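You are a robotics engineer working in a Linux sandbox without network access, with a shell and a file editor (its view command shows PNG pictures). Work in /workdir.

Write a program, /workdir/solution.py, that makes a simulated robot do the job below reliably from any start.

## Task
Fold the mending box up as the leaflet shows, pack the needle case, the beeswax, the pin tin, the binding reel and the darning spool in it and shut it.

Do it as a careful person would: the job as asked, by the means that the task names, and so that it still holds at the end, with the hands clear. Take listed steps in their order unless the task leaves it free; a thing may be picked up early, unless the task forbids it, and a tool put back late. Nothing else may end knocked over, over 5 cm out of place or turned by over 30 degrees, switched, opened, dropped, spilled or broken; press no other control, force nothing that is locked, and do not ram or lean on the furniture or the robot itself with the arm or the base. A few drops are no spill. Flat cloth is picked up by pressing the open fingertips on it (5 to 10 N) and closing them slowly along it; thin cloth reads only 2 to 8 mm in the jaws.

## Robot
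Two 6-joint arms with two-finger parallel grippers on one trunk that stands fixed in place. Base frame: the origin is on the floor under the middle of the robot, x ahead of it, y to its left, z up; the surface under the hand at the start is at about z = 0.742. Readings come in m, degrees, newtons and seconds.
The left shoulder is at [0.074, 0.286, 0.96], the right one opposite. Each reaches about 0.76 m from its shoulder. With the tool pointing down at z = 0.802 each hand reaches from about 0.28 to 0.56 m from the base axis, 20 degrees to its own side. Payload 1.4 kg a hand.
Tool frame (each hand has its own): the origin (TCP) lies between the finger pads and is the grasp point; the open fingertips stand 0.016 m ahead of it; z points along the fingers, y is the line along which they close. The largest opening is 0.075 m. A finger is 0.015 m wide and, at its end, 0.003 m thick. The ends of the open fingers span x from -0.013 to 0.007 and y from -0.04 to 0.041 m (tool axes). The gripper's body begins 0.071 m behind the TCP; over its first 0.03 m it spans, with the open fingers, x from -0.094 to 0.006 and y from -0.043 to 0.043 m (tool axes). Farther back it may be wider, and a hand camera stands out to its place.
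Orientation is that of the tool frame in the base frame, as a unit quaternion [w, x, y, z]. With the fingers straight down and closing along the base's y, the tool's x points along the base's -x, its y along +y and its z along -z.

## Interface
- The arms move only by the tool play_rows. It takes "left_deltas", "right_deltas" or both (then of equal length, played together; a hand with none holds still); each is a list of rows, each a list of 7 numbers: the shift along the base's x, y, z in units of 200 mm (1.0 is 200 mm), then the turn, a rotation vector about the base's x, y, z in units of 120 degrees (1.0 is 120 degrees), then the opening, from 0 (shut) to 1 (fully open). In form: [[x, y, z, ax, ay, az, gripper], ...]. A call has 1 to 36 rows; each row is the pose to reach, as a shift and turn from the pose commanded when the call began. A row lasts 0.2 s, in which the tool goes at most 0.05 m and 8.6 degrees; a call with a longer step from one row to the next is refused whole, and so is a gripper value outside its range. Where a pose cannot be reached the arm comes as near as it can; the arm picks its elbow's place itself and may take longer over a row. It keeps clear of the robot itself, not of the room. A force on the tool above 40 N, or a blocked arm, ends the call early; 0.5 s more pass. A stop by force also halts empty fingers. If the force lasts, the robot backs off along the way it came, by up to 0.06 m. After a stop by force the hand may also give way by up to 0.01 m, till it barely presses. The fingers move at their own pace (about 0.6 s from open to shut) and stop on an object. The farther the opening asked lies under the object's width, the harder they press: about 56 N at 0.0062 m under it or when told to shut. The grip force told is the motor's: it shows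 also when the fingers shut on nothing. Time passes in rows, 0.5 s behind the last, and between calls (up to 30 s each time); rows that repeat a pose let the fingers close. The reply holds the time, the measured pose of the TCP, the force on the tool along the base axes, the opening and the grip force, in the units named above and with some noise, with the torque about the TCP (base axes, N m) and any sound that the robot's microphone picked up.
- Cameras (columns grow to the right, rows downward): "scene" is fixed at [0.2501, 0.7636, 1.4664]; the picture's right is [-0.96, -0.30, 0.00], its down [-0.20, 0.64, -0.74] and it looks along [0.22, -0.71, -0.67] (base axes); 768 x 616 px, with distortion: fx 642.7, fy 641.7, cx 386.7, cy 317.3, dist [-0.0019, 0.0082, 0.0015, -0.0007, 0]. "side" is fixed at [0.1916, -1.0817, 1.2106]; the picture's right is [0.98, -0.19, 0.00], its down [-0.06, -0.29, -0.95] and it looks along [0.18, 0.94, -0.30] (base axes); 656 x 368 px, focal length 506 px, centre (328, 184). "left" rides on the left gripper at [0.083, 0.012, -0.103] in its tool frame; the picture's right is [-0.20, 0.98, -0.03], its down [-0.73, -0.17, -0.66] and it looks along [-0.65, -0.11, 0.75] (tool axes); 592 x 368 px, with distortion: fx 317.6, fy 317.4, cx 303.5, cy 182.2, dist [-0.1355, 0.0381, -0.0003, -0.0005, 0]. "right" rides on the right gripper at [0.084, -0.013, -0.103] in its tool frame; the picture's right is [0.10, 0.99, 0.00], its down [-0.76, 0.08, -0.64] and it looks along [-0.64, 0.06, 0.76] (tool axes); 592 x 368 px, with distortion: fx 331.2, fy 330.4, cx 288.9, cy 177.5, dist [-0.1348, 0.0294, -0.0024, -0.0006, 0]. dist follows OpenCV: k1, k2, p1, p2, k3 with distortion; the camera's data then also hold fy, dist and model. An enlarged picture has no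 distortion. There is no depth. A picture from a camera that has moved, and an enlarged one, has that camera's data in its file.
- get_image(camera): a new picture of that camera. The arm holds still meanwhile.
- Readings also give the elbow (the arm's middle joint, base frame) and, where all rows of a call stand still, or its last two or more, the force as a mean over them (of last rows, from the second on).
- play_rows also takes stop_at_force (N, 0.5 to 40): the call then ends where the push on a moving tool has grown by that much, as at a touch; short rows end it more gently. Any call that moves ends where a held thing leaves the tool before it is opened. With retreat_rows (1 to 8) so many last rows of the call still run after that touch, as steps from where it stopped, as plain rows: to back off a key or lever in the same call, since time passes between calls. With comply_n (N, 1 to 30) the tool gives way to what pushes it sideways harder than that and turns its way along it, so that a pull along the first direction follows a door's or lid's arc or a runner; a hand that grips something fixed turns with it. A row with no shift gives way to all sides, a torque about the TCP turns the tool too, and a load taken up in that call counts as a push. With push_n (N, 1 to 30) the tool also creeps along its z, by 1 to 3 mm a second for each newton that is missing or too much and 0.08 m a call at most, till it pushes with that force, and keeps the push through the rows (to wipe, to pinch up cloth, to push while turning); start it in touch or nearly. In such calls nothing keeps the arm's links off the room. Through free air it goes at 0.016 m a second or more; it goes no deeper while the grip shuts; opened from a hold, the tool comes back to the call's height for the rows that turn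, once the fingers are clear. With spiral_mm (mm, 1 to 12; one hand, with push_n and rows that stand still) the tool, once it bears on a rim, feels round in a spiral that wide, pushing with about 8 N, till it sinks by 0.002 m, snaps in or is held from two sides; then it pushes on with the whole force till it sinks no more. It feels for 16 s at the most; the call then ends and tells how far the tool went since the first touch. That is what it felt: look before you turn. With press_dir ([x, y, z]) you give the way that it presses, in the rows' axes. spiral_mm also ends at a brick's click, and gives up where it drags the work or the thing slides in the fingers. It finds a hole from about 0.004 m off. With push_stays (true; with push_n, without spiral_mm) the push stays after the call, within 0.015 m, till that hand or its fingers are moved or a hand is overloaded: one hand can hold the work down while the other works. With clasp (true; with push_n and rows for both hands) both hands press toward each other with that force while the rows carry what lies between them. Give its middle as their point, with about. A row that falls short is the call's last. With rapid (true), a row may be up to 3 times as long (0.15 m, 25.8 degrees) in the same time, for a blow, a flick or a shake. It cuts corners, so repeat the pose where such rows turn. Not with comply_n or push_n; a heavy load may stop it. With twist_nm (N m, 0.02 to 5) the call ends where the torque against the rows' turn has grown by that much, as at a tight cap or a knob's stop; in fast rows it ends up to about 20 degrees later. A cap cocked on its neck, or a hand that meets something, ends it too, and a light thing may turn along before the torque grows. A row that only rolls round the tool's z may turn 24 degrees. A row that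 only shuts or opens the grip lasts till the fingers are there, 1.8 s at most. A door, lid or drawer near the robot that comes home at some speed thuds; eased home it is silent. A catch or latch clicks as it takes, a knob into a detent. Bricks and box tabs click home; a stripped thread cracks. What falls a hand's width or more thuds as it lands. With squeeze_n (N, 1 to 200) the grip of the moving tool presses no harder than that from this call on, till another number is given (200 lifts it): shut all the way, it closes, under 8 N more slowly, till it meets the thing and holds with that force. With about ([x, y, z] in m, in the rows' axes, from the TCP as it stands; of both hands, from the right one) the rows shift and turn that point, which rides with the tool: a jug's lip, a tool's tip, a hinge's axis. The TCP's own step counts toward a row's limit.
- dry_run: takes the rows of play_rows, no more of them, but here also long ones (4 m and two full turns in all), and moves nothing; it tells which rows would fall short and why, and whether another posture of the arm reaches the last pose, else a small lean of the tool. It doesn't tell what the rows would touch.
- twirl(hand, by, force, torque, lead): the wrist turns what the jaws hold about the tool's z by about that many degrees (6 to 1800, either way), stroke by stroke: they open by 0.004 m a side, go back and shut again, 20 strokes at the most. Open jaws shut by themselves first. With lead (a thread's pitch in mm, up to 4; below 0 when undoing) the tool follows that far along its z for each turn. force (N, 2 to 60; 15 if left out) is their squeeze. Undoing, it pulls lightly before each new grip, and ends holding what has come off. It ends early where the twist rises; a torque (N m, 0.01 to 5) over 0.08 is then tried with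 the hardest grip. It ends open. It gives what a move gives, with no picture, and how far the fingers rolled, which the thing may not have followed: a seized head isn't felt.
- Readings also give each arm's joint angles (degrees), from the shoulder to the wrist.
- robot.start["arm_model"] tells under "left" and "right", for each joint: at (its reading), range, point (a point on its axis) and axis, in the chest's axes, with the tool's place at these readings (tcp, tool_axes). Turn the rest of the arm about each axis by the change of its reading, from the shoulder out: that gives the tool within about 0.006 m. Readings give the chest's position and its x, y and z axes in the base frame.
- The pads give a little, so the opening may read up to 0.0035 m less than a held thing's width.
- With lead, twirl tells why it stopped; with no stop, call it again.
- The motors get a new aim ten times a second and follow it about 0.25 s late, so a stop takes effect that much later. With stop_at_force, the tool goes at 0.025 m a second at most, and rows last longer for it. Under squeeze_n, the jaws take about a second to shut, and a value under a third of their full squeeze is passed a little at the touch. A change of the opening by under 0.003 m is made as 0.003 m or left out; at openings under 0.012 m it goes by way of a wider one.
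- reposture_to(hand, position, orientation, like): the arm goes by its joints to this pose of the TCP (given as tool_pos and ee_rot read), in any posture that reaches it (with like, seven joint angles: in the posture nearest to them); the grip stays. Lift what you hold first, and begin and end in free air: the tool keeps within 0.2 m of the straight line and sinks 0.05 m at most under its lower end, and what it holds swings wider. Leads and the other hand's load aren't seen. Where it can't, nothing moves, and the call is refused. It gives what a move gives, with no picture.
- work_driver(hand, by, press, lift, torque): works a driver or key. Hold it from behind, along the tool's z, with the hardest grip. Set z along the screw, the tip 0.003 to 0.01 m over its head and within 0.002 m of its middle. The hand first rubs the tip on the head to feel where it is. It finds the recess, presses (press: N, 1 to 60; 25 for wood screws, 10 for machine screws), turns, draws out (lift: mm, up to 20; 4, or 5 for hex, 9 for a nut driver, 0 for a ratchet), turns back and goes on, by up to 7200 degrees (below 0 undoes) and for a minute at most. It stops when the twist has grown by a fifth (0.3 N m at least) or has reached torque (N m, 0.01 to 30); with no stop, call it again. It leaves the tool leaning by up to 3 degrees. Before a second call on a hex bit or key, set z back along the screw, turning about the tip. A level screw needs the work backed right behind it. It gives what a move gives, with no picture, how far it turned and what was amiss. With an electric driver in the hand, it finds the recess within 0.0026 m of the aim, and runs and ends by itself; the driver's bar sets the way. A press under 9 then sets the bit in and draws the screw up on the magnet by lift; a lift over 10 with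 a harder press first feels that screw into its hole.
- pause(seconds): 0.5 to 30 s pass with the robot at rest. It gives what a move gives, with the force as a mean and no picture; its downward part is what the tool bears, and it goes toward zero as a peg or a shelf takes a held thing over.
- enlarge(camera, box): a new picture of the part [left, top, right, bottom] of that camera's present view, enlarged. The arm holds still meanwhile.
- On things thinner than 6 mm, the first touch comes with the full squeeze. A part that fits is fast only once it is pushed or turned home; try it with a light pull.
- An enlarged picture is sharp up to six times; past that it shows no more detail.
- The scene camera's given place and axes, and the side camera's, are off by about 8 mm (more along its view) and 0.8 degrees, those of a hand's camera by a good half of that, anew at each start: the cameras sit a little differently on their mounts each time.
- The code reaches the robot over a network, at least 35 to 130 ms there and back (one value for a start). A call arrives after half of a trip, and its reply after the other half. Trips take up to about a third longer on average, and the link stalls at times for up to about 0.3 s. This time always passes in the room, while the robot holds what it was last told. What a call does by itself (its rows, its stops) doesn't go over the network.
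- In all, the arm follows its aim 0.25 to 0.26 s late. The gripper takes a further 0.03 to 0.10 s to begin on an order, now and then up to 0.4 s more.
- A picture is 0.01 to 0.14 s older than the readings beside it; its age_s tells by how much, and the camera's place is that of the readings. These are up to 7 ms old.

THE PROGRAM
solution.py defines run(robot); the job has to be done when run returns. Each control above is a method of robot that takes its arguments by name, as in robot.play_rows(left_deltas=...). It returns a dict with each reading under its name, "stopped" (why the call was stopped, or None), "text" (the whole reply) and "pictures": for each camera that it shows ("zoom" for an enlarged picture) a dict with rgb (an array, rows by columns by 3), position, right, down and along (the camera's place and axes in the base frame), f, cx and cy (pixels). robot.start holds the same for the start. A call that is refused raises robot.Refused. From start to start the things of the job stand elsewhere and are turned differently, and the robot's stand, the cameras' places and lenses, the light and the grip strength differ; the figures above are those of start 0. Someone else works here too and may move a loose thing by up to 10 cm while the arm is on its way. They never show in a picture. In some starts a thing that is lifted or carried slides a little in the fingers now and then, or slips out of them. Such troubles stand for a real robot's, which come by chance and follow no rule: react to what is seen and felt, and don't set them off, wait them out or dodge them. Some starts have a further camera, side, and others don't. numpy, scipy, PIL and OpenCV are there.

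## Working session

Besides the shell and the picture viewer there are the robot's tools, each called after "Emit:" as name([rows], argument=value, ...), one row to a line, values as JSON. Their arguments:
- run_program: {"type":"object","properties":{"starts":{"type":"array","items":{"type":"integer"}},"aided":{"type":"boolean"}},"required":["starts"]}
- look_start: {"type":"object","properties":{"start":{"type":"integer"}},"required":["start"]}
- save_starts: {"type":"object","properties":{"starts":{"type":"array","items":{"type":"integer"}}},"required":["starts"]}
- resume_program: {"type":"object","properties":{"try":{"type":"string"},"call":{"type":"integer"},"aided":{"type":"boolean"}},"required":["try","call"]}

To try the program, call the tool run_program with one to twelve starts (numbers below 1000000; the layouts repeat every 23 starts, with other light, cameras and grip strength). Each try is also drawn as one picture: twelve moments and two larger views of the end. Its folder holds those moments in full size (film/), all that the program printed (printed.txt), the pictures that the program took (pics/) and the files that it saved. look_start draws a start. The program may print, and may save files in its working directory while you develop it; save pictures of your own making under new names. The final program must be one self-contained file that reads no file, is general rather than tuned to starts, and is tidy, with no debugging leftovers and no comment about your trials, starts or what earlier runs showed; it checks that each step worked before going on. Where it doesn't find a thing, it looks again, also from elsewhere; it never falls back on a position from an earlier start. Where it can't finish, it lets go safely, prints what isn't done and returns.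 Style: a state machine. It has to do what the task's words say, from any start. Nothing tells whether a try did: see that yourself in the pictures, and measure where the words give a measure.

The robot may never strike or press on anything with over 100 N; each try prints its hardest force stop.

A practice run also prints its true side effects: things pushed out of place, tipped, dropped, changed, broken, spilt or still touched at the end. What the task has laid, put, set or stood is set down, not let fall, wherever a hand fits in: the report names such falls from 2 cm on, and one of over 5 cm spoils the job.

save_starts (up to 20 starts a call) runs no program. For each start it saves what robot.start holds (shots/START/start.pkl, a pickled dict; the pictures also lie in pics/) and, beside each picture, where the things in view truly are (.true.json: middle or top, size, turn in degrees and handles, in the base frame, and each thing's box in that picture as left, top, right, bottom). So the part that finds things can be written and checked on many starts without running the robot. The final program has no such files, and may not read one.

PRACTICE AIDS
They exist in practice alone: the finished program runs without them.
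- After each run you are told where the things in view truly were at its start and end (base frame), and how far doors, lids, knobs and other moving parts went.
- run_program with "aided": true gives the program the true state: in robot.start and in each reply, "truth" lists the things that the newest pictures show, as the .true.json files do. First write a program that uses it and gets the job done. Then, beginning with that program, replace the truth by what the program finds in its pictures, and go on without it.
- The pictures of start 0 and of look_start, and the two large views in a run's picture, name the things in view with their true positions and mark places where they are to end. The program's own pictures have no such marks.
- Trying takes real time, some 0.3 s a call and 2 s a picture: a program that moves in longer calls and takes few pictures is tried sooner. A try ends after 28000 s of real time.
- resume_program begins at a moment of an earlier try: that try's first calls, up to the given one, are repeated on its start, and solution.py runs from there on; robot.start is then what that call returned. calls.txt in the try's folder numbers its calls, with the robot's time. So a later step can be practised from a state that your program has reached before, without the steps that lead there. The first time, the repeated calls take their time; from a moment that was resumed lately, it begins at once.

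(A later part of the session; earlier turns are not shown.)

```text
start 251: the program ran to its end; ended at 1587 s after 1006 calls; force stops 0; side effects: none; picture: runs/059_start251/film.png
truly, at the start (base frame, m): mending box middle [0.307, 0.326, 0.74], turned -86.0 degrees; needle case middle [0.523, -0.055, 0.757], turned 166.0 degrees; mending box inside top [0.309, 0.326, 0.741], turned -86.0 degrees; beeswax middle [0.425, -0.105, 0.757], turned 150.0 degrees; pin tin middle [0.404, -0.001, 0.758], turned 119.0 degrees; binding reel middle [0.428, 0.043, 0.756], turned -106.0 degrees; darning spool middle [0.508, -0.005, 0.762], turned -179.0 degrees; mending box right side middle [0.314, 0.213, 0.74], turned to 0.0 degrees (shut 90.0, open 0.0); mending box right front ear middle [0.214, 0.206, 0.74], turned to -0.0 degrees (shut 90.0, open 0.0); mending box right back ear middle [0.412, 0.219, 0.74], turned to 0.0 degrees (shut 90.0, open 0.0); mending box front wall middle [0.209, 0.319, 0.74], turned to -0.0 degrees (shut 90.0, open 0.0); mending box wall top middle [0.184, 0.317, 0.74], turned to -0.0 degrees (shut 90.0, open 0.0); mending box inner wall middle [0.16, 0.316, 0.74], turned to 0.0 degrees (shut 90.0, open 0.0); mending box back wall middle [0.405, 0.332, 0.74], turned to -0.0 degrees (shut 90.0, open 0.0); mending box right lid wing middle [0.507, 0.235, 0.74], turned to 0.0 degrees (shut 90.0, open 0.0); mending box left side middle [0.299, 0.438, 0.74], turned to 0.0 degrees (shut 90.0, open 0.0)
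truly, at the end (base frame, m): mending box middle [0.387, 0.283, 0.74], turned -145.0 degrees; needle case middle [0.439, 0.285, 0.751], turned 155.0 degrees; mending box inside top [0.388, 0.281, 0.741], turned -145.0 degrees; beeswax middle [0.406, 0.327, 0.751], turned -145.0 degrees; pin tin middle [0.334, 0.277, 0.753], turned 110.0 degrees; binding reel middle [0.368, 0.232, 0.751], turned 154.0 degrees; darning spool middle [0.388, 0.28, 0.756], turned -48.0 degrees; mending box right front ear middle [0.293, 0.306, 0.761], turned to 89.5 degrees (shut 90.0, open 0.0); mending box wall top middle [0.346, 0.343, 0.783], turned to 87.1 degrees (shut 90.0, open 0.0); mending box front wall middle [0.344, 0.346, 0.761], turned to 89.3 degrees (shut 90.0, open 0.0); mending box inner wall middle [0.348, 0.34, 0.762], turned to 92.1 degrees (shut 90.0, open 0.0); mending box lid flap middle [0.35, 0.336, 0.759], turned to 84.0 degrees (shut 90.0, open 0.0); mending box left front ear middle [0.398, 0.38, 0.761], turned to 89.6 degrees (shut 90.0, open 0.0); mending box right side middle [0.312, 0.23, 0.761], turned to 89.7 degrees (shut 90.0, open 0.0); mending box right lid wing middle [0.318, 0.229, 0.763], turned to 87.8 degrees (shut 90.0, open 0.0); mending box lid middle [0.391, 0.277, 0.779], turned to 95.4 degrees (shut 90.0, open 0.0)
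truly, parts that move: mending box right side turns from 90 (shut) to 0 (open) degrees: 0 at the start, -0.2 to 144.7 on the way, 89.7 at the end; mending box right front ear turns from 90 (shut) to 0 (open) degrees: -0 at the start, -8 to 158.5 on the way, 89.5 at the end; mending box right back ear turns from 90 (shut) to 0 (open) degrees: 0 at the start, -16.4 to 149.5 on the way, 89.5 at the end; mending box front wall turns from 90 (shut) to 0 (open) degrees: -0 at the start, -0 to 90.8 on the way, 89.3 at the end; mending box wall top turns from 90 (shut) to 0 (open) degrees: -0 at the start, -0 to 98.7 on the way, 87.1 at the end; mending box inner wall turns from 90 (shut) to 0 (open) degrees: 0 at the start, 0 to 109.8 on the way, 92.1 at the end; mending box back wall turns from 90 (shut) to 0 (open) degrees: -0 at the start, -1.2 to 90.6 on the way, 87.2 at the end; mending box right lid wing turns from 90 (shut) to 0 (open) degrees: 0 at the start, 0 to 148.1 on the way, 87.8 at the end
The box is folded, packed and shut.

start 252: the program ran to its end; ended at 1716 s after 1090 calls; force stops 0; side effects: none; picture: runs/059_start252/film.png
truly, at the start (base frame, m): mending box middle [0.345, 0.325, 0.742], turned -40.0 degrees; needle case middle [0.536, 0.024, 0.76], turned -130.0 degrees; mending box inside top [0.346, 0.326, 0.744], turned -40.0 degrees; beeswax middle [0.569, -0.059, 0.761], turned -64.0 degrees; pin tin middle [0.484, -0.066, 0.76], turned 91.0 degrees; binding reel middle [0.414, -0.052, 0.76], turned -169.0 degrees; darning spool middle [0.463, 0.018, 0.766], turned 148.0 degrees; mending box front wall middle [0.282, 0.25, 0.742], turned to -0.0 degrees (shut 90.0, open 0.0); mending box right side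 middle [0.431, 0.252, 0.742], turned to 0.0 degrees (shut 90.0, open 0.0); mending box wall top middle [0.266, 0.231, 0.742], turned to -0.0 degrees (shut 90.0, open 0.0); mending box right front ear middle [0.367, 0.175, 0.742], turned to -0.0 degrees (shut 90.0, open 0.0); mending box back wall middle [0.409, 0.4, 0.742], turned to -0.0 degrees (shut 90.0, open 0.0); mending box inner wall middle [0.25, 0.212, 0.742], turned to 0.0 degrees (shut 90.0, open 0.0); mending box left side middle [0.259, 0.398, 0.742], turned to 0.0 degrees (shut 90.0, open 0.0); mending box right back ear middle [0.494, 0.327, 0.742], turned to 0.0 degrees (shut 90.0, open 0.0); mending box left front ear middle [0.194, 0.321, 0.742], turned to -0.0 degrees (shut 90.0, open 0.0)
truly, at the end (base frame, m): mending box middle [0.375, 0.227, 0.742], turned -144.0 degrees; needle case middle [0.423, 0.226, 0.754], turned -82.0 degrees; mending box inside top [0.376, 0.226, 0.744], turned -144.0 degrees; beeswax middle [0.365, 0.222, 0.755], turned 7.0 degrees; pin tin middle [0.356, 0.184, 0.754], turned 85.0 degrees; binding reel middle [0.392, 0.275, 0.753], turned -42.0 degrees; darning spool middle [0.324, 0.225, 0.759], turned -70.0 degrees; mending box wall top middle [0.332, 0.287, 0.785], turned to 89.0 degrees (shut 90.0, open 0.0); mending box front wall middle [0.33, 0.289, 0.764], turned to 89.3 degrees (shut 90.0, open 0.0); mending box right front ear middle [0.28, 0.248, 0.764], turned to 89.5 degrees (shut 90.0, open 0.0); mending box inner wall middle [0.334, 0.283, 0.764], turned to 90.0 degrees (shut 90.0, open 0.0); mending box lid flap middle [0.337, 0.28, 0.763], turned to 84.6 degrees (shut 90.0, open 0.0); mending box left front ear middle [0.384, 0.325, 0.764],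 turned to 89.5 degrees (shut 90.0, open 0.0); mending box lid middle [0.38, 0.222, 0.783], turned to 94.9 degrees (shut 90.0, open 0.0); mending box right side middle [0.302, 0.173, 0.764], turned to 89.5 degrees (shut 90.0, open 0.0); mending box right lid wing middle [0.308, 0.171, 0.766], turned to 87.7 degrees (shut 90.0, open 0.0)
truly, parts that move: mending box front wall turns from 90 (shut) to 0 (open) degrees: -0 at the start, -0.5 to 90.8 on the way, 89.3 at the end; mending box right side turns from 90 (shut) to 0 (open) degrees: 0 at the start, -0.4 to 145.4 on the way, 89.5 at the end; mending box wall top turns from 90 (shut) to 0 (open) degrees: -0 at the start, -0 to 98.4 on the way, 89 at the end; mending box right front ear turns from 90 (shut) to 0 (open) degrees: -0 at the start, -21.5 to 153.1 on the way, 89.5 at the end; mending box back wall turns from 90 (shut) to 0 (open) degrees: -0 at the start, -1.1 to 90.6 on the way, 87.2 at the end; mending box inner wall turns from 90 (shut) to 0 (open) degrees: 0 at the start, 0 to 109.9 on the way, 90 at the end; mending box left side turns from 90 (shut) to 0 (open) degrees: 0 at the start, 0 to 144.3 on the way, 89.8 at the end; mending box right back ear turns from 90 (shut) to 0 (open) degrees: 0 at the start, -18.9 to 150.3 on the way, 89.3 at the end
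The box is folded, packed and shut.

start 231: the program ran to its end; ended at 1676 s after 1046 calls; force stops 0; side effects: none; picture: runs/059_start231/film.png
truly, at the start (base frame, m): mending box middle [0.425, 0.214, 0.738], turned -47.0 degrees; needle case middle [0.459, -0.127, 0.755], turned -149.0 degrees; mending box inside top [0.427, 0.215, 0.739], turned -47.0 degrees; beeswax middle [0.55, -0.17, 0.756], turned -160.0 degrees; pin tin middle [0.466, -0.257, 0.757], turned -167.0 degrees; binding reel middle [0.387, -0.276, 0.755], turned -175.0 degrees; darning spool middle [0.426, -0.221, 0.759], turned -54.0 degrees; notions board middle [0.459, -0.215, 0.741], turned 142.0 degrees; mending box inner wall middle [0.317, 0.113, 0.738], turned to 0.0 degrees (shut 90.0, open 0.0); mending box wall top middle [0.335, 0.13, 0.738], turned to -0.0 degrees (shut 90.0, open 0.0); mending box front wall middle [0.353, 0.147, 0.738], turned to -0.0 degrees (shut 90.0, open 0.0); mending box left front ear middle [0.275, 0.228, 0.738], turned to -0.0 degrees (shut 90.0, open 0.0); mending box right front ear middle [0.429, 0.063, 0.738], turned to -0.0 degrees (shut 90.0, open 0.0); mending box left side middle [0.348, 0.297, 0.738], turned to 0.0 degrees (shut 90.0, open 0.0); mending box right side middle [0.502, 0.131, 0.738], turned to 0.0 degrees (shut 90.0, open 0.0); mending box back wall middle [0.497, 0.281, 0.738], turned to -0.0 degrees (shut 90.0, open 0.0)
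truly, at the end (base frame, m): mending box middle [0.374, 0.119, 0.738], turned -143.0 degrees; needle case middle [0.356, 0.065, 0.749], turned -144.0 degrees; mending box inside top [0.375, 0.118, 0.739], turned -143.0 degrees; beeswax middle [0.321, 0.113, 0.75], turned -143.0 degrees; pin tin middle [0.43, 0.12, 0.751], turned -70.0 degrees; binding reel middle [0.395, 0.168, 0.749], turned 147.0 degrees; darning spool middle [0.375, 0.115, 0.754], turned -121.0 degrees; mending box wall top middle [0.329, 0.178, 0.781], turned to 85.5 degrees (shut 90.0, open 0.0); mending box front wall middle [0.327, 0.181, 0.76], turned to 89.3 degrees (shut 90.0, open 0.0); mending box left front ear middle [0.381, 0.217, 0.76], turned to 89.5 degrees (shut 90.0, open 0.0); mending box inner wall middle [0.332, 0.175, 0.76], turned to 93.5 degrees (shut 90.0, open 0.0); mending box lid flap middle [0.335, 0.172, 0.759], turned to 84.7 degrees (shut 90.0, open 0.0); mending box right front ear middle [0.278, 0.139, 0.76], turned to 89.5 degrees (shut 90.0, open 0.0); notions board middle [0.459, -0.215, 0.741], turned 142.0 degrees
truly, parts that move: mending box inner wall turns from 90 (shut) to 0 (open) degrees: 0 at the start, 0 to 108.1 on the way, 93.5 at the end; mending box wall top turns from 90 (shut) to 0 (open) degrees: -0 at the start, -0 to 98.5 on the way, 85.5 at the end; mending box front wall turns from 90 (shut) to 0 (open) degrees: -0 at the start, -0.6 to 90.9 on the way, 89.3 at the end; mending box left front ear turns from 90 (shut) to 0 (open) degrees: -0 at the start, -18.9 to 155.3 on the way, 89.5 at the end; mending box right front ear turns from 90 (shut) to 0 (open) degrees: -0 at the start, -7.2 to 153.3 on the way, 89.5 at the end; mending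 box left side turns from 90 (shut) to 0 (open) degrees: 0 at the start, 0 to 144.4 on the way, 89.5 at the end; mending box right side turns from 90 (shut) to 0 (open) degrees: 0 at the start, -0.3 to 144.3 on the way, 89.5 at the end; mending box back wall turns from 90 (shut) to 0 (open) degrees: -0 at the start, -1.2 to 90.6 on the way, 87.2 at the end
The box is folded, packed and shut.

start 238: the program ran to its end; ended at 1677 s after 990 calls; force stops 0; side effects: none; picture: runs/059_start238/film.png
truly, at the start (base frame, m): mending box middle [0.408, 0.129, 0.736], turned -64.0 degrees; needle case middle [0.535, -0.249, 0.753], turned -27.0 degrees; mending box inside top [0.409, 0.13, 0.737], turned -64.0 degrees; beeswax middle [0.44, -0.25, 0.754], turned -24.0 degrees; pin tin middle [0.453, -0.158, 0.754], turned -81.0 degrees; binding reel middle [0.528, -0.1, 0.753], turned -142.0 degrees; darning spool middle [0.55, -0.164, 0.759], turned -143.0 degrees; mending box front wall middle [0.319, 0.086, 0.736], turned to -0.0 degrees (shut 90.0, open 0.0); mending box wall top middle [0.297, 0.075, 0.736], turned to -0.0 degrees (shut 90.0, open 0.0); mending box inner wall middle [0.275, 0.065, 0.736], turned to -0.0 degrees (shut 90.0, open 0.0); mending box left front ear middle [0.268, 0.187, 0.736], turned to -0.0 degrees (shut 90.0, open 0.0); mending box left side middle [0.358, 0.231, 0.736], turned to 0.0 degrees (shut 90.0, open 0.0); mending box right front ear middle [0.367, -0.016, 0.736], turned to -0.0 degrees (shut 90.0, open 0.0); mending box right side middle [0.457, 0.027, 0.736], turned to 0.0 degrees (shut 90.0, open 0.0); mending box back wall middle [0.496, 0.172, 0.736], turned to -0.0 degrees (shut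 90.0, open 0.0); mending box left back ear middle [0.446, 0.273, 0.736], turned to 0.0 degrees (shut 90.0, open 0.0)
truly, at the end (base frame, m): mending box middle [0.372, 0.196, 0.736], turned -141.0 degrees; needle case middle [0.359, 0.142, 0.747], turned 10.0 degrees; mending box inside top [0.373, 0.195, 0.737], turned -141.0 degrees; beeswax middle [0.394, 0.247, 0.748], turned 40.0 degrees; pin tin middle [0.431, 0.202, 0.748], turned -176.0 degrees; binding reel middle [0.376, 0.197, 0.747], turned 170.0 degrees; darning spool middle [0.32, 0.19, 0.753], turned -164.0 degrees; mending box wall top middle [0.325, 0.253, 0.779], turned to 82.6 degrees (shut 90.0, open 0.0); mending box front wall middle [0.323, 0.256, 0.757], turned to 89.4 degrees (shut 90.0, open 0.0); mending box right front ear middle [0.275, 0.212, 0.757], turned to 89.5 degrees (shut 90.0, open 0.0); mending box inner wall middle [0.327, 0.25, 0.758], turned to 96.4 degrees (shut 90.0, open 0.0); mending box lid flap middle [0.33, 0.247, 0.757], turned to 85.0 degrees (shut 90.0, open 0.0); mending box left front ear middle [0.375, 0.294, 0.757], turned to 89.5 degrees (shut 90.0, open 0.0)
truly, parts that move: mending box front wall turns from 90 (shut) to 0 (open) degrees: -0 at the start, -0.8 to 90.8 on the way, 89.4 at the end; mending box wall top turns from 90 (shut) to 0 (open) degrees: -0 at the start, -0 to 98.5 on the way, 82.6 at the end; mending box inner wall turns from 90 (shut) to 0 (open) degrees: -0 at the start, -0 to 109.5 on the way, 96.4 at the end; mending box left front ear turns from 90 (shut) to 0 (open) degrees: -0 at the start, -21 to 154.9 on the way, 89.5 at the end; mending box left side turns from 90 (shut) to 0 (open) degrees: 0 at the start, 0 to 145.2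 on the way, 89.4 at the end; mending box right front ear turns from 90 (shut) to 0 (open) degrees: -0 at the start, -11.5 to 147.4 on the way, 89.5 at the end; mending box right side turns from 90 (shut) to 0 (open) degrees: 0 at the start, 0 to 142.5 on the way, 89.5 at the end; mending box back wall turns from 90 (shut) to 0 (open) degrees: -0 at the start, -1.1 to 90.6 on the way, 87.2 at the end
The box is folded, packed and shut.

start 240: the program ran to its end; ended at 1617 s after 1016 calls; force stops 0; side effects: none; picture: runs/059_start240/film.png
truly, at the start (base frame, m): mending box middle [0.317, 0.232, 0.734], turned -84.0 degrees; needle case middle [0.552, -0.021, 0.751], turned -51.0 degrees; mending box inside top [0.319, 0.232, 0.736], turned -84.0 degrees; beeswax middle [0.541, -0.077, 0.752], turned -2.0 degrees; pin tin middle [0.478, -0.106, 0.752], turned -105.0 degrees; binding reel middle [0.379, -0.046, 0.751], turned -17.0 degrees; darning spool middle [0.479, 0.012, 0.757], turned -45.0 degrees; mending box right side middle [0.329, 0.12, 0.734], turned to 0.0 degrees (shut 90.0, open 0.0); mending box right back ear middle [0.426, 0.131, 0.734], turned to 0.0 degrees (shut 90.0, open 0.0); mending box back wall middle [0.415, 0.243, 0.734], turned to -0.0 degrees (shut 90.0, open 0.0); mending box right front ear middle [0.23, 0.109, 0.734], turned to -0.0 degrees (shut 90.0, open 0.0); mending box front wall middle [0.219, 0.221, 0.734], turned to -0.0 degrees (shut 90.0, open 0.0); mending box right lid wing middle [0.521, 0.151, 0.734], turned to 0.0 degrees (shut 90.0, open 0.0); mending box lid middle [0.507, 0.253, 0.734], turned to 0.0 degrees (shut 90.0, open 0.0); mending box wall top middle [0.194,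 0.219, 0.734], turned to -0.0 degrees (shut 90.0, open 0.0); mending box left side middle [0.304, 0.345, 0.734], turned to 0.0 degrees (shut 90.0, open 0.0)
truly, at the end (base frame, m): mending box middle [0.378, 0.21, 0.734], turned -150.0 degrees; needle case middle [0.379, 0.206, 0.745], turned 30.0 degrees; mending box inside top [0.379, 0.208, 0.736], turned -150.0 degrees; beeswax middle [0.436, 0.206, 0.746], turned -90.0 degrees; pin tin middle [0.33, 0.212, 0.745], turned -1.0 degrees; binding reel middle [0.4, 0.254, 0.745], turned 14.0 degrees; darning spool middle [0.353, 0.159, 0.751], turned -59.0 degrees; mending box wall top middle [0.342, 0.274, 0.778], turned to 81.3 degrees (shut 90.0, open 0.0); mending box right front ear middle [0.286, 0.242, 0.756], turned to 89.5 degrees (shut 90.0, open 0.0); mending box front wall middle [0.34, 0.276, 0.756], turned to 89.4 degrees (shut 90.0, open 0.0); mending box inner wall middle [0.344, 0.27, 0.757], turned to 97.7 degrees (shut 90.0, open 0.0); mending box lid flap middle [0.346, 0.266, 0.755], turned to 84.8 degrees (shut 90.0, open 0.0); mending box left front ear middle [0.398, 0.305, 0.756], turned to 89.5 degrees (shut 90.0, open 0.0); mending box lid middle [0.382, 0.204, 0.775], turned to 94.8 degrees (shut 90.0, open 0.0); mending box right side middle [0.299, 0.164, 0.756], turned to 89.5 degrees (shut 90.0, open 0.0); mending box right lid wing middle [0.305, 0.162, 0.758], turned to 88.3 degrees (shut 90.0, open 0.0)
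truly, parts that move: mending box right side turns from 90 (shut) to 0 (open) degrees: 0 at the start, 0 to 144.7 on the way, 89.5 at the end; mending box right back ear turns from 90 (shut) to 0 (open) degrees: 0 at the start, -16.7 to 149.9 on the way, 89.5 at the end; mending box back wall turns from 90 (shut) to 0 (open) degrees: -0 at the start, -1.1 to 90.6 on the way, 87.2 at the end; mending box right front ear turns from 90 (shut) to 0 (open) degrees: -0 at the start, -7.7 to 155.5 on the way, 89.5 at the end; mending box front wall turns from 90 (shut) to 0 (open) degrees: -0 at the start, -0 to 90.9 on the way, 89.4 at the end; mending box right lid wing turns from 90 (shut) to 0 (open) degrees: 0 at the start, 0 to 149 on the way, 88.3 at the end; mending box lid turns from 90 (shut) to 0 (open) degrees: 0 at the start, -0.5 to 94.8 on the way, 94.8 at the end; mending box wall top turns from 90 (shut) to 0 (open) degrees: -0 at the start, -0 to 98.5 on the way, 81.3 at the end
The box is folded, packed and shut.

start 241: the program ran to its end; ended at 1601 s after 1004 calls; force stops 0; side effects: none; picture: runs/059_start241/film.png
truly, at the start (base frame, m): mending box middle [0.456, 0.195, 0.739], turned 23.0 degrees; needle case middle [0.401, -0.169, 0.756], turned -127.0 degrees; mending box inside top [0.456, 0.197, 0.741], turned 23.0 degrees; beeswax middle [0.445, -0.09, 0.756], turned -89.0 degrees; pin tin middle [0.504, -0.153, 0.757], turned 37.0 degrees; binding reel middle [0.549, -0.236, 0.756], turned -59.0 degrees; darning spool middle [0.472, -0.214, 0.762], turned 128.0 degrees; mending box left side middle [0.352, 0.151, 0.739], turned to 0.0 degrees (shut 90.0, open 0.0); mending box left front ear middle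 [0.391, 0.059, 0.739], turned to -0.0 degrees (shut 90.0, open 0.0); mending box left back ear middle [0.314, 0.241, 0.739], turned to 0.0 degrees (shut 90.0, open 0.0); mending box front wall middle [0.495, 0.105, 0.739], turned to -0.0 degrees (shut 90.0, open 0.0); mending box wall top middle [0.504, 0.082, 0.739], turned to -0.0 degrees (shut 90.0, open 0.0); mending box inner wall middle [0.514, 0.059, 0.739], turned to 0.0 degrees (shut 90.0, open 0.0); mending box back wall middle [0.418, 0.286, 0.739], turned to -0.0 degrees (shut 90.0, open 0.0); mending box left lid wing middle [0.286, 0.334, 0.739], turned to 0.0 degrees (shut 90.0, open 0.0); mending box lid middle [0.382, 0.371, 0.739], turned to 0.0 degrees (shut 90.0, open 0.0)
truly, at the end (base frame, m): mending box middle [0.374, 0.207, 0.739], turned -144.0 degrees; needle case middle [0.427, 0.21, 0.75], turned -84.0 degrees; mending box inside top [0.375, 0.206, 0.741], turned -144.0 degrees; beeswax middle [0.399, 0.257, 0.751], turned -144.0 degrees; pin tin middle [0.373, 0.204, 0.752], turned 143.0 degrees; binding reel middle [0.322, 0.2, 0.751], turned 67.0 degrees; darning spool middle [0.357, 0.154, 0.757], turned 58.0 degrees; mending box wall top middle [0.33, 0.266, 0.783], turned to 86.4 degrees (shut 90.0, open 0.0); mending box front wall middle [0.328, 0.269, 0.761], turned to 89.3 degrees (shut 90.0, open 0.0); mending box inner wall middle [0.333, 0.263, 0.762], turned to 92.6 degrees (shut 90.0, open 0.0); mending box lid flap middle [0.335, 0.26, 0.762], turned to 85.3 degrees (shut 90.0, open 0.0); mending box right front ear middle [0.279, 0.228, 0.761], turned to 89.5 degrees (shut 90.0, open 0.0); mending box left front ear middle [0.382, 0.305, 0.761], turned to 89.5 degrees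 (shut 90.0, open 0.0); mending box lid middle [0.378, 0.201, 0.781], turned to 94.3 degrees (shut 90.0, open 0.0); mending box right side middle [0.3, 0.153, 0.761], turned to 89.4 degrees (shut 90.0, open 0.0); mending box right lid wing middle [0.306, 0.151, 0.764], turned to 87.4 degrees (shut 90.0, open 0.0)
truly, parts that move: mending box left side turns from 90 (shut) to 0 (open) degrees: 0 at the start, -0.4 to 145.5 on the way, 89.4 at the end; mending box left front ear turns from 90 (shut) to 0 (open) degrees: -0 at the start, -9.1 to 157.3 on the way, 89.5 at the end; mending box left back ear turns from 90 (shut) to 0 (open) degrees: 0 at the start, -18.5 to 151 on the way, 89.4 at the end; mending box front wall turns from 90 (shut) to 0 (open) degrees: -0 at the start, -0 to 90.9 on the way, 89.3 at the end; mending box wall top turns from 90 (shut) to 0 (open) degrees: -0 at the start, -0 to 98.8 on the way, 86.4 at the end; mending box inner wall turns from 90 (shut) to 0 (open) degrees: 0 at the start, 0 to 109.5 on the way, 92.6 at the end; mending box back wall turns from 90 (shut) to 0 (open) degrees: -0 at the start, -1.1 to 90.6 on the way, 87.1 at the end; mending box left lid wing turns from 90 (shut) to 0 (open) degrees: 0 at the start, 0 to 148.2 on the way, 87.9 at the end
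The box is folded, packed and shut.

start 242: the program ran to its end; ended at 1725 s after 920 calls; force stops 0; side effects: none; picture: runs/059_start242/film.png
truly, at the start (base frame, m): mending box middle [0.426, 0.171, 0.733], turned 3.0 degrees; needle case middle [0.516, -0.272, 0.751], turned -38.0 degrees; mending box inside top [0.426, 0.172, 0.735], turned 3.0 degrees; beeswax middle [0.582, -0.306, 0.751], turned -44.0 degrees; pin tin middle [0.568, -0.16, 0.752], turned -144.0 degrees; binding reel middle [0.49, -0.198, 0.751], turned -115.0 degrees; darning spool middle [0.578, -0.217, 0.757], turned -13.0 degrees; mending box left front ear middle [0.318, 0.065, 0.733], turned to -0.0 degrees (shut 90.0, open 0.0); mending box left side middle [0.313, 0.166, 0.733], turned to 0.0 degrees (shut 90.0, open 0.0); mending box front wall middle [0.43, 0.073, 0.733], turned to -0.0 degrees (shut 90.0, open 0.0); mending box wall top middle [0.432, 0.048, 0.733], turned to -0.0 degrees (shut 90.0, open 0.0); mending box inner wall middle [0.433, 0.023, 0.733], turned to 0.0 degrees (shut 90.0, open 0.0); mending box left back ear middle [0.309, 0.263, 0.733], turned to 0.0 degrees (shut 90.0, open 0.0); notions board middle [0.553, -0.228, 0.737], turned -8.0 degrees; mending box right front ear middle [0.543, 0.076, 0.733], turned to -0.0 degrees (shut 90.0, open 0.0); mending box back wall middle [0.422, 0.269, 0.733], turned to -0.0 degrees (shut 90.0, open 0.0)
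truly, at the end (base frame, m): mending box middle [0.292, 0.168, 0.733], turned 10.0 degrees; needle case middle [0.516, -0.273, 0.751], turned -39.0 degrees; mending box inside top [0.292, 0.17, 0.735], turned 10.0 degrees; beeswax middle [0.583, -0.306, 0.751], turned -44.0 degrees; pin tin middle [0.569, -0.16, 0.752], turned -144.0 degrees; binding reel middle [0.491, -0.198, 0.751], turned -115.0 degrees; darning spool middle [0.578, -0.218, 0.757], turned -13.0 degrees; mending box lid flap middle [0.244, 0.435, 0.79], turned to 1.2 degrees (shut 90.0, open 0.0); mending box left lid wing middle [0.157, 0.336, 0.767], turned to 1.3 degrees (shut 90.0, open 0.0); mending box lid middle [0.259, 0.352, 0.766], turned to -1.2 degrees (shut 90.0, open 0.0); mending box left back ear middle [0.208, 0.228, 0.759], turned to 87.6 degrees (shut 90.0, open 0.0); mending box right lid wing middle [0.36, 0.373, 0.767], turned to 1.0 degrees (shut 90.0, open 0.0); mending box back wall middle [0.275, 0.264, 0.74], turned to 17.0 degrees (shut 90.0, open 0.0); mending box right back ear middle [0.369, 0.281, 0.755], turned to -8.0 degrees (shut 90.0, open 0.0); mending box left side middle [0.198, 0.151, 0.755], turned to 78.8 degrees (shut 90.0, open 0.0)
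truly, parts that move: mending box left front ear turns from 90 (shut) to 0 (open) degrees: -0 at the start, -19.5 to 153.2 on the way, 88.5 at the end; mending box left side turns from 90 (shut) to 0 (open) degrees: 0 at the start, -0.2 to 144.7 on the way, 78.8 at the end; mending box front wall turns from 90 (shut) to 0 (open) degrees: -0 at the start, -0.2 to 5.9 on the way, 0 at the end; mending box wall top turns from 90 (shut) to 0 (open) degrees: -0 at the start, -0 to 1.3 on the way, 0.2 at the end; mending box inner wall turns from 90 (shut) to 0 (open) degrees: 0 at the start, 0 to 1.2 on the way, 1.1 at the end; mending box left back ear turns from 90 (shut) to 0 (open) degrees: 0 at the start, -16.4 to 150 on the way, 87.6 at the end; mending box right front ear turns from 90 (shut) to 0 (open) degrees: -0 at the start, -17.6 to 150.8 on the way, 89.1 at the end; mending box back wall turns from 90 (shut) to 0 (open) degrees: -0 at the start, -0.9 to 50.6 on the way, 17 at the end
Not done: fold in the ears, raise the front wall, square the side walls, lock the front wall, press the tabs home, raise the back wall, fold the wings and the flap, pack the items, shut the lid.
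Trouble in trying to fold in the ears: the crease rearR has not bent.
Trouble in trying to fold in the ears: the card is jammed.

start 243: the program ran to its end; ended at 1515 s after 927 calls; force stops 0; side effects: none; picture: runs/059_start243/film.png
truly, at the start (base frame, m): mending box middle [0.473, 0.153, 0.747], turned 33.0 degrees; needle case middle [0.399, -0.18, 0.763], turned 40.0 degrees; mending box inside top [0.472, 0.155, 0.748], turned 33.0 degrees; beeswax middle [0.412, -0.118, 0.764], turned -24.0 degrees; pin tin middle [0.474, -0.137, 0.764], turned -2.0 degrees; binding reel middle [0.525, -0.177, 0.764], turned -115.0 degrees; darning spool middle [0.453, -0.211, 0.768], turned -62.0 degrees; mending box left back ear middle [0.325, 0.173, 0.747], turned to 0.0 degrees (shut 90.0, open 0.0); mending box left side middle [0.379, 0.091, 0.747], turned to 0.0 degrees (shut 90.0, open 0.0); notions board middle [0.459, -0.164, 0.75], turned -94.0 degrees; mending box left lid wing middle [0.28, 0.258, 0.747], turned to 0.0 degrees (shut 90.0, open 0.0); mending box back wall middle [0.419, 0.235, 0.747], turned to -0.0 degrees (shut 90.0, open 0.0); mending box left front ear middle [0.434, 0.007, 0.747], turned to -0.0 degrees (shut 90.0, open 0.0); mending box lid middle [0.368, 0.313, 0.747], turned to -0.0 degrees (shut 90.0, open 0.0); mending box front wall middle [0.527, 0.071, 0.747], turned to -0.0 degrees (shut 90.0, open 0.0); mending box wall top middle [0.541, 0.05, 0.747], turned to -0.0 degrees (shut 90.0, open 0.0)
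truly, at the end (base frame, m): mending box middle [0.42, 0.11, 0.747], turned 43.0 degrees; needle case middle [0.431, 0.163, 0.757], turned 43.0 degrees; mending box inside top [0.419, 0.111, 0.748], turned 43.0 degrees; beeswax middle [0.473, 0.121, 0.758], turned 43.0 degrees; pin tin middle [0.364, 0.101, 0.758], turned -64.0 degrees; binding reel middle [0.405, 0.059, 0.758], turned 48.0 degrees; darning spool middle [0.419, 0.111, 0.762], turned -124.0 degrees; mending box right back ear middle [0.419, 0.209, 0.768], turned to 89.4 degrees (shut 90.0, open 0.0); mending box back wall middle [0.367, 0.167, 0.769], turned to 87.5 degrees (shut 90.0, open 0.0); mending box left back ear middle [0.321, 0.118, 0.768], turned to 90.0 degrees (shut 90.0, open 0.0)
truly, parts that move: mending box left back ear turns from 90 (shut) to 0 (open) degrees: 0 at the start, -15.6 to 151.7 on the way, 90 at the end; mending box left side turns from 90 (shut) to 0 (open) degrees: 0 at the start, -0.5 to 144.4 on the way, 89.8 at the end; mending box left lid wing turns from 90 (shut) to 0 (open) degrees: 0 at the start, 0 to 144.4 on the way, 87.5 at the end; mending box back wall turns from 90 (shut) to 0 (open) degrees: -0 at the start, -1.2 to 90.6 on the way, 87.5 at the end; mending box left front ear turns from 90 (shut) to 0 (open) degrees: -0 at the start, -7.2 to 156.3 on the way, 89.6 at the end; mending box lid turns from 90 (shut) to 0 (open) degrees: -0 at the start, -1.6 to 95 on the way, 95 at the end; mending box front wall turns from 90 (shut) to 0 (open) degrees: -0 at the start, -0 to 90.9 on the way, 89.4 at the end; mending box wall top turns from 90 (shut) to 0 (open) degrees: -0 at the start, -0 to 98.1 on the way, 80.3 at the end
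The box is folded, packed and shut.

start 244: the program ran to its end; ended at 1653 s after 1060 calls; force stops 0; side effects: none; picture: runs/059_start244/film.png
truly, at the start (base frame, m): mending box middle [0.38, 0.154, 0.745], turned -36.0 degrees; needle case middle [0.476, -0.129, 0.76], turned -119.0 degrees; mending box inside top [0.381, 0.156, 0.746], turned -36.0 degrees; beeswax middle [0.421, -0.1, 0.762], turned 120.0 degrees; pin tin middle [0.404, -0.264, 0.763], turned 38.0 degrees; binding reel middle [0.463, -0.225, 0.761], turned 106.0 degrees; darning spool middle [0.368, -0.212, 0.766], turned 19.0 degrees; mending box front wall middle [0.322, 0.075, 0.745], turned to -0.0 degrees (shut 90.0, open 0.0); mending box wall top middle [0.307, 0.055, 0.745], turned to -0.0 degrees (shut 90.0, open 0.0); mending box inner wall middle [0.293, 0.035, 0.745], turned to 0.0 degrees (shut 90.0, open 0.0); mending box left front ear middle [0.23, 0.14, 0.745], turned to -0.0 degrees (shut 90.0, open 0.0); mending box left side middle [0.289, 0.221, 0.745], turned to 0.0 degrees (shut 90.0, open 0.0); mending box right front ear middle [0.412, 0.006, 0.745], turned to -0.0 degrees (shut 90.0, open 0.0); mending box right side middle [0.472, 0.087, 0.745], turned to 0.0 degrees (shut 90.0, open 0.0); mending box back wall middle [0.439, 0.233, 0.745], turned to -0.0 degrees (shut 90.0, open 0.0); mending box left back ear middle [0.347, 0.3, 0.745], turned to 0.0 degrees (shut 90.0, open 0.0)
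truly, at the end (base frame, m): mending box middle [0.392, 0.159, 0.745], turned -138.0 degrees; needle case middle [0.391, 0.16, 0.755], turned -137.0 degrees; mending box inside top [0.394, 0.158, 0.746], turned -138.0 degrees; beeswax middle [0.343, 0.149, 0.756], turned 73.0 degrees; pin tin middle [0.408, 0.21, 0.758], turned 5.0 degrees; binding reel middle [0.378, 0.104, 0.756], turned 73.0 degrees; darning spool middle [0.451, 0.166, 0.761], turned -106.0 degrees; mending box wall top middle [0.343, 0.214, 0.788], turned to 86.6 degrees (shut 90.0, open 0.0); mending box front wall middle [0.341, 0.216, 0.767], turned to 89.3 degrees (shut 90.0, open 0.0); mending box left front ear middle [0.391, 0.257, 0.767], turned to 89.5 degrees (shut 90.0, open 0.0); mending box inner wall middle [0.346, 0.211, 0.767], turned to 92.4 degrees (shut 90.0, open 0.0); mending box lid flap middle [0.349, 0.208, 0.765], turned to 84.5 degrees (shut 90.0, open 0.0); mending box right front ear middle [0.295, 0.171, 0.767], turned to 89.5 degrees (shut 90.0, open 0.0); mending box lid middle [0.397, 0.154, 0.785], turned to 95.0 degrees (shut 90.0, open 0.0); mending box left side middle [0.46, 0.221, 0.767], turned to 89.5 degrees (shut 90.0, open 0.0); mending box left lid wing middle [0.461, 0.215, 0.769], turned to 88.0 degrees (shut 90.0, open 0.0)
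truly, parts that move: mending box front wall turns from 90 (shut) to 0 (open) degrees: -0 at the start, -0 to 90.9 on the way, 89.3 at the end; mending box wall top turns from 90 (shut) to 0 (open) degrees: -0 at the start, -0 to 98.5 on the way, 86.6 at the end; mending box inner wall turns from 90 (shut) to 0 (open) degrees: 0 at the start, 0 to 111 on the way, 92.4 at the end; mending box left front ear turns from 90 (shut) to 0 (open) degrees: -0 at the start, -7.4 to 158.1 on the way, 89.5 at the end; mending box left side turns from 90 (shut) to 0 (open) degrees: 0 at the start, 0 to 144.5 on the way, 89.5 at the end; mending box right front ear turns from 90 (shut) to 0 (open) degrees: -0 at the start, -8 to 152.9 on the way, 89.5 at the end; mending box right side turns from 90 (shut) to 0 (open) degrees: 0 at the start, -0.1 to 144.7 on the way, 89.5 at the end; mending box back wall turns from 90 (shut) to 0 (open) degrees: -0 at the start, -1.2 to 90.6 on the way, 87.2 at the end
The box is folded, packed and shut.
```

```bash
cd /workdir; cp -r src src_059; for d in runs/059_*; do echo $d; grep -h STUCK $d/log.txt | cut -c1-140; done; grep -n "==\|survey\|place" runs/059_start242/log.txt | cut -c1-150 | head -60
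```

```text
runs/059_start231
runs/059_start232
[762 1289s] STUCK pack the items the binding reel has been moved
runs/059_start236
runs/059_start238
[154 280s] STUCK raise the side walls the crease earR has not bent
runs/059_start240
runs/059_start241
runs/059_start242
[683 1270s] STUCK fold in the ears the crease rearR has not bent
[721 1349s] STUCK fold in the ears the card is jammed
[762 1416s] STUCK fold in the ears the crease rearR has not bent
[812 1512s] STUCK fold in the ears the crease rearR has not bent
[866 1619s] STUCK fold in the ears the crease rearR has not bent
[919 1724s] STUCK fold in the ears the crease rearR has not bent
runs/059_start243
runs/059_start244
runs/059_start246
runs/059_start251
runs/059_start252
8:[72 144s] == ear_lift left ear=rearL flip=-1 follow=0.35 0.86
11:[89 166s]   survey (0.423 0.158 3) rearL=15 933 1.00 ERR 0.3mm 0.7 
12:[92 177s] == ear_lift left ear=rearL flip=-1 follow=0.35 0.86
15:[108 198s]   survey (0.423 0.158 3) rearL=33 932 1.00 ERR 0.3mm 0.8 
16:[108 198s] place [0.38 0.16 3.09] 0.67 2.0 0.1
17:[108 198s] == towing left ear=rearL tilt=0 flip=1 1.0
19:[123 224s]   survey (0.380 0.160 3)  934 1.00 ERR 0.4mm 0.8 
20:[126 235s] == ear_lift left ear=rearR flip=-1 follow=0.35 1.0
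23:[145 263s]   survey (0.381 0.159 2) rearR=25 913 0.99 ERR 0.2mm 0.1 
24:[145 263s] place [  0.42   0.12 -20.09] 0.62 4.46 0.06
25:[145 263s] == towing left ear=rearL tilt=0 flip=1 1.0
27:[163 293s]   survey (0.423 0.120 -20)  913 0.99 ERR 0.8mm 0.7 
28:[163 293s] == side_fold left ear=rearL twist=36 skew=40 flip=-1 angle=85 backward=0 0.73
32:[181 320s]   survey (0.460 0.142 -2) sideL=31 rearL=33 877 0.95 ERR 0.5mm 0.0 
33:[181 320s] place [ 0.46  0.12 28.34] 0.63 4.41 0.05
34:[181 320s] == towing left ear=rearR tilt=-20 flip=1 0.64
36:[198 353s]   survey (0.455 0.122 27)  861 0.94 ERR 0.5mm 0.0 
37:[198 353s] == side_fold left ear=rearL twist=36 skew=40 flip=1 angle=152 backward=12 0.73
41:[216 396s]   survey (0.454 0.095 16) sideL=86 rearL=-5 858 0.94 ERR 0.7mm 0.3 
42:[216 396s] place [ 0.42  0.12 38.08] 0.64 4.15 0.05
43:[216 396s] == carrying left panel=sideL along=-40 twist=0 skew=0 flip=1 1.0
46:[231 423s]   survey (0.423 0.119 37)  847 0.95 ERR 0.7mm 0.1 
47:[231 423s] == side_fold left ear=rearR twist=36 skew=40 flip=-1 angle=85 backward=0 0.73
51:[248 451s]   survey (0.403 0.121 28) sideR=37 rearR=26 760 0.95 ERR 0.5mm 0.2 
52:[248 451s] == side_fold left ear=rearR twist=36 skew=10 flip=-1 angle=152 backward=12 0.71
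56:[267 497s]   survey (0.408 0.114 28) sideR=81 rearR=6 797 0.88 ERR 0.5mm 0.3 
58:[270 514s] == ear_fold left tilt=40 bearing=180 roll=90 follow=0 ear=rearR angle=153 0.54
66:[300 556s]   survey (0.408 0.114 28) rearR=87 856 0.93 ERR 0.3mm 0.3 
67:[303 568s] == ear_fold right tilt=20 bearing=0 roll=90 follow=0 ear=earL angle=153 0.52
75:[334 609s]   survey (0.408 0.114 28) earL=89 844 0.93 ERR 0.3mm 0.5 
76:[334 609s] place [ 0.42  0.12 12.8 ] 0.45 2.41 0.07
77:[334 609s] == carrying left panel=sideL along=-40 twist=0 skew=0 flip=1 1.0
80:[350 638s]   survey (0.419 0.118 13)  875 0.94 ERR 0.8mm 0.5 
81:[353 649s] == ear_fold left tilt=40 bearing=180 roll=90 follow=0 ear=rearL angle=153 0.47
89:[384 694s]   survey (0.419 0.118 13) rearL=89 892 0.94 ERR 0.6mm 0.5 
90:[384 694s] place [ 0.38  0.12 -2.19] 0.25 2.83 0.07
91:[384 694s] == carrying left panel=sideL along=-40 twist=0 skew=0 flip=1 1.0
94:[402 729s]   survey (0.379 0.122 -2)  868 0.94 ERR 0.5mm 0.8 
95:[405 738s] == ear_fold right tilt=40 bearing=0 roll=180 follow=0 ear=earR angle=153 0.28
103:[436 779s]   survey (0.379 0.122 -2) earR=87 888 0.95 ERR 0.8mm 0.9 
104:[436 779s] == side_fold left ear=rearR twist=0 skew=40 flip=-1 angle=152 backward=12 0.58
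108:[461 820s]   survey (0.466 0.066 35) sideR=85 rearR=-3 242 0.27 sideL earL rearL front inner back wingL wingR flap ERR 12.5mm 1.5  tilt
109:[463 842s]   survey (0.455 0.061 36) sideR=69 rearR=-13 753 0.76 rearL rearR ERR 0.3mm 0.0 front+5 top-4 back-6 tilt
110:[466 857s]   survey (0.456 0.060 36) sideR=69 rearR=-15 897 0.77 rearL ERR 1.0mm 0.0 back-8 lid+6 front+5 tilt
111:[469 872s]   survey (0.456 0.060 36) sideR=69 rearR=-13 1018 0.76 rearL rearR ERR 0.9mm 0.0 lid+4 back-6 tilt
112:[471 883s]   survey (0.455 0.060 36) sideR=69 rearR=-14 1167 0.78 ERR 0.9mm 0.0 lid+5 back-7 tilt
113:[471 883s] place [ 0.42  0.08 13.78] 0.63 4.54 0.03
114:[471 883s] == carrying left panel=sideL along=-40 twist=0 skew=0 flip=1 1.0
117:[489 915s]   survey (0.419 0.080 14)  833 0.94 ERR 0.4mm 0.3 
118:[489 915s] == side_fold right ear=earR twist=0 skew=40 flip=1 angle=152 backward=12 0.72
122:[509 955s]   survey (0.422 0.082 14) sideR=86 earR=9 826 0.94 ERR 1.0mm 0.8 
123:[509 955s] place [0.38 0.08 6.64] 0.59 2.41 0.03
124:[509 955s] == carrying left panel=sideL along=-40 twist=0 skew=0 flip=1 1.0
127:[527 985s]   survey (0.380 0.081 6)  764 0.93 ERR 0.9mm 0.2 
128:[530 994s] == ear_fold right tilt=40 bearing=0 roll=270 follow=0 ear=earR angle=153 0.63
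136:[558 1034s]   survey (0.380 0.081 7) earR=89 773 0.94 ERR 0.7mm 0.2 
137:[558 1034s] place [  0.3    0.04 -83.5 ] 0.4 14.55 0.02
138:[558 1034s] == carrying left panel=sideL along=40 twist=0 skew=0 flip=1 0.8
141:[574 1076s]   survey (0.342 0.059 -53)  706 0.91 ERR 1.3mm 0.2 
142:[574 1076s] place [  0.3    0.04 -83.5 ] 0.54 5.41 0.02
```

```bash
cd /workdir; sed -n '52,66p;95,108p;142,200p' runs/059_start242/log.txt | cut -c1-170; grep -n "def loose" -B12 -A22 src/carton.py; grep -n "def find_carton" -A50 src/track.py
```

```text
[248 451s] == side_fold left ear=rearR twist=36 skew=10 flip=-1 angle=152 backward=12 0.71
[252 460s]   glance 773 0.93 ERR 0.7mm 0.2 
[258 472s]     . grip err [-5.34  0.87  3.57] F 0.0 w 6.9 rearR=20/26 sideR=52/37
[260 476s]     . bend err [ 2.27 -1.15  6.29] F 0.0 w 6.4 rearR=-10/-12 sideR=137/152
[267 497s]   survey (0.408 0.114 28) sideR=81 rearR=6 797 0.88 ERR 0.5mm 0.3 
[267 497s] SAVED fold_the
[270 514s] == ear_fold left tilt=40 bearing=180 roll=90 follow=0 ear=rearR angle=153 0.54
[274 519s]   glance 720 0.90 ERR 0.3mm 0.2 
[280 525s]     . bend err [-8.36 -0.26 -1.6 ] F 1.5 w 0.0 rearR=16/6
[283 527s]     . bend err [ 0.49 -0.42  1.25] F 0.9 w 0.0 rearR=32/35
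[285 528s]     . bend err [ 1.39 -1.68 -0.55] F 0.9 w 0.0 rearR=63/65
[287 530s]     . bend err [-0.19  0.78  0.3 ] F 0.7 w 0.0 rearR=93/94
[289 531s]     . bend err [ 3.47 -1.87  1.54] F 0.9 w 0.0 rearR=126/124 sideR=76/81
[291 532s]     . bend err [-0.04  2.37  0.25] F 0.1 w 0.0 rearR=148/153 sideR=75/81
[300 556s]   survey (0.408 0.114 28) rearR=87 856 0.93 ERR 0.3mm 0.3 
[405 738s] == ear_fold right tilt=40 bearing=0 roll=180 follow=0 ear=earR angle=153 0.28
[409 742s]   glance 909 0.94 ERR 0.9mm 0.8 
[416 748s]     . bend err [-6.77  0.13  2.28] F 1.5 w 0.0 earR=7/-2
[419 751s]     . bend err [-0.03  0.5   3.14] F 1.3 w 0.0 earR=28/29 sideR=80/75
[421 752s]     . bend err [1.42 1.4  3.87] F 1.1 w 0.0 earR=60/60 sideR=80/75
[423 754s]     . bend err [2.91 0.55 5.77] F 0.8 w 0.0 earR=92/91
[425 755s]     . bend err [2.04 0.79 4.56] F 0.7 w 0.0 earR=125/122
[427 756s]     . bend err [ 2.69 -0.96  5.06] F 0.5 w 0.0 earR=148/153 sideR=66/75
[436 779s]   survey (0.379 0.122 -2) earR=87 888 0.95 ERR 0.8mm 0.9 
[436 779s] == side_fold left ear=rearR twist=0 skew=40 flip=-1 angle=152 backward=12 0.58
[440 784s]   glance 1002 0.96 ERR 0.8mm 0.9 
[448 792s]     . grip err [ 2.38 -0.52  2.51] F 0.0 w 2.1 
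[450 798s]     . bend err [ 0.21 -1.29  2.34] F 0.0 w 2.1 back=50/-0 lid=12/0 rearR=-77/-12 sideR=85/152
[461 820s]   survey (0.466 0.066 35) sideR=85 rearR=-3 242 0.27 sideL earL rearL front inner back wingL wingR flap ERR 12.5mm 1.5  tilt
[574 1076s] place [  0.3    0.04 -83.5 ] 0.54 5.41 0.02
[574 1076s] == carrying left panel=sideL along=40 twist=0 skew=0 flip=-1 1.0
[578 1088s]   glance 819 0.90 ERR 1.9mm 0.2 
[586 1096s]     . grip err [-0.04  0.25  3.38] F 0.0 w 2.1 
[592 1104s]   survey (0.302 0.040 -83)  651 0.88 inner ERR 1.2mm 0.3 
[594 1109s]   survey (0.302 0.040 -83)  853 0.87 inner ERR 1.3mm 0.3 
[597 1117s]   survey (0.302 0.040 -83)  973 0.88 inner ERR 1.4mm 0.3 
[600 1126s]   survey (0.302 0.039 -83)  1125 0.86 ERR 1.8mm 0.3 
[603 1136s] == ear_fold right tilt=20 bearing=120 roll=225 follow=0.7 ear=rearR angle=153 0.62
[607 1140s]   glance 643 0.94 ERR 2.1mm 0.3 
[614 1147s]     . bend err [-6.27  5.85  3.48] F 1.5 w 0.0 rearR=-7/-18
[617 1149s]     . bend err [0.9  3.8  0.93] F 2.4 w 0.0 rearR=-7/16 sideR=86/78
[619 1150s]     . bend err [ 4.44 -4.45  2.82] F 2.8 w 0.0 rearR=-9/50 sideR=92/78
[621 1152s]     . bend err [16.37  0.2  -2.58] F 2.6 w 0.0 rearR=-9/85 sideR=92/78
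[623 1153s]     . bend err [20.58  5.79 -1.98] F 3.0 w 0.0 rearR=-9/119 sideR=92/78
[625 1155s]     . bend err [14.75  1.53 -0.95] F 1.9 w 0.0 rearR=-9/153 sideR=92/78
[634 1181s]   survey (0.310 0.061 -73) rearR=-10 635 0.88 ERR 1.3mm 0.0 
[634 1181s] place [  0.3    0.08 -87.67] 0.39 2.87 0.02
[634 1181s] == carrying left panel=sideL along=40 twist=0 skew=0 flip=-1 1.0
[638 1200s]   glance 750 0.89 ERR 2.1mm 0.1 
[643 1207s]     . grip err [-0.05 -0.33 -0.09] F 0.0 w 2.1 
[649 1214s]   survey (0.300 0.080 -88)  657 0.86 ERR 1.1mm 0.2 
[652 1225s] == ear_fold right tilt=20 bearing=120 roll=225 follow=0.7 ear=rearR angle=153 0.44
[656 1229s]   glance 684 0.90 ERR 1.9mm 0.3 
[663 1235s]     . bend err [-2.44  4.67  6.64] F 1.5 w 0.0 
[666 1238s]     . bend err [2.61 1.06 4.35] F 3.2 w 0.0 rearR=-9/23 sideR=92/86
[668 1239s]     . bend err [ 7.91 -6.13  2.1 ] F 3.8 w 0.0 rearR=-9/55 sideR=92/86
[670 1241s]     . bend err [21.31 -0.78 -1.37] F 3.6 w 0.0 rearR=-8/88 sideR=92/86
[672 1242s]     . bend err [25.54  4.55 -0.58] F 3.6 w 0.0 rearR=-9/120 sideR=92/86
[674 1244s]     . bend err [20.49 23.44 -3.23] F 1.6 w 0.0 rearR=-9/153 sideR=92/86
[683 1270s]   survey (0.307 0.099 -78) rearR=-9 641 0.89 ERR 1.2mm 0.4 
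[683 1270s] STUCK fold in the ears the crease rearR has not bent
[683 1270s] SAVED stuck683
[683 1270s] SAVED clear_hands
[685 1270s]   survey (0.307 0.099 -78) rearR=-9 631 0.88 ERR 1.1mm 0.4 
[685 1270s] place [  0.32   0.14 -33.26] 0.36 7.15 0.03
[685 1270s] == carrying left panel=sideR along=0 twist=0 skew=0 flip=1 0.98
[689 1306s]   glance 882 0.93 ERR 1.7mm 0.4 
[695 1313s]     . grip err [0.2  0.9  0.41] F 0.0 w 2.1 
[701 1323s]   survey (0.319 0.140 -34)  769 0.95 ERR 0.8mm 0.9 
[704 1333s] == ear_fold left tilt=20 bearing=180 roll=180 follow=0.7 ear=rearR angle=153 0.46
[708 1338s]   glance 681 0.93 ERR 1.4mm 0.9 
[715 1344s]     . bend err [-2.32  1.74  3.22] F 1.5 w 0.0 sideR=90/86
[719 1348s]     . bend err [0.86 6.97 4.08] F 6.5 w 0.0 rearR=-7/23 sideR=92/86
[721 1349s]     . bend err [17.66 11.16  4.52] F 6.5 w 0.0 back=13/18 rearR=-7/56 sideR=92/86
[721 1349s] STUCK fold in the ears the card is jammed
[721 1349s] SAVED stuck721
[729 1364s]   survey (0.310 0.143 -27) rearR=-7 764 0.95 ERR 0.9mm 0.4 
[732 1374s] == ear_fold left tilt=20 bearing=180 roll=270 follow=0 ear=rearR angle=153 0.42
[736 1378s]   glance 612 0.94 ERR 1.1mm 0.4 
[740 1382s]     . bend err [-3.22  0.68 -1.85] F 1.5 w 0.0 
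[744 1386s]     . bend err [-1.72  6.69  0.62] F 4.8 w 0.0 rearR=-8/25 sideR=92/87
[747 1388s]     . bend err [ 4.93 -1.59  5.75] F 6.5 w 0.0 rearR=-8/57 sideR=92/87
[749 1389s]     . bend err [ 12.6  -13.08   9.98] F 6.5 w 0.0 rearR=-8/89 sideR=92/87
[751 1391s]     . bend err [13.42 -8.93  7.5 ] F 3.5 w 0.0 rearR=-9/121 sideR=92/87
[753 1392s]     . bend err [4.72 1.38 2.05] F 0.2 w 0.0 rearR=-9/153
[762 1416s]   survey (0.289 0.150 -16) rearR=-8 743 0.93 ERR 0.8mm 0.7 
[762 1416s] STUCK fold in the ears the crease rearR has not bent
[762 1416s] SAVED stuck762
223:def find_carton(guess, shots, reach, turn, worked=()):
224-    """Fit the carton to the shots, from a guess that is poor for the creases just worked."""
225-    def refined(box):
226-        creases = {name: 8 if name in worked else 3 for name in box.loose}
227-        return fit(box.bent(front=89, **box.held) if box.locked else box, shots, (0, 0, 0.03, 0.004, 0.004, 0), creases, (7, 4, 3, 2))
228-
229-    box = search_place(guess, shots, reach, turn)
230-    for creases in [worked[:2]] * (len(worked) > 1) + [[crease] for crease in worked]:
231-        if creases[0] in box.loose:
232-            box = search_angles(box, shots, *creases)
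233-    result = refined(box)
234-    box = result.box
235-    for crease in NAMES[1:]:
236-        if crease in box.loose and share(result.found, [crease])[1] < 0.5:
237-            box = search_angles(box, shots, crease)
238-    return result if box.angles == result.box.angles else refined(box)
239-
240-
241-def lead(box, shots, crease):
242-    """By how much the shots bear out a crease's angle better than any quite different one."""
243-    rivals = [box.bent(**{crease: angle}) for angle in range(0, 105, 4) if abs(angle - box[crease]) > 20]
244-    return credit(box, shots).sum() - max(credit(rival, shots).sum() for rival in rivals)
245-
246-
247-def in_doubt(result, shots, crease, worked):
248-    """Whether the pictures gainsay a panel, or leave open how one stands that was just worked."""
249-    sought = sum((f['index'] == NAMES.index(crease)).sum() for f in result.found)
250-    gainsaid = share(result.found, [crease])[1] < 0.4 and sought > 20
251-    return gainsaid or worked and (result.doubt.get(crease, 9) > 1.2 or lead(result.box, shots, crease) < 9)
```

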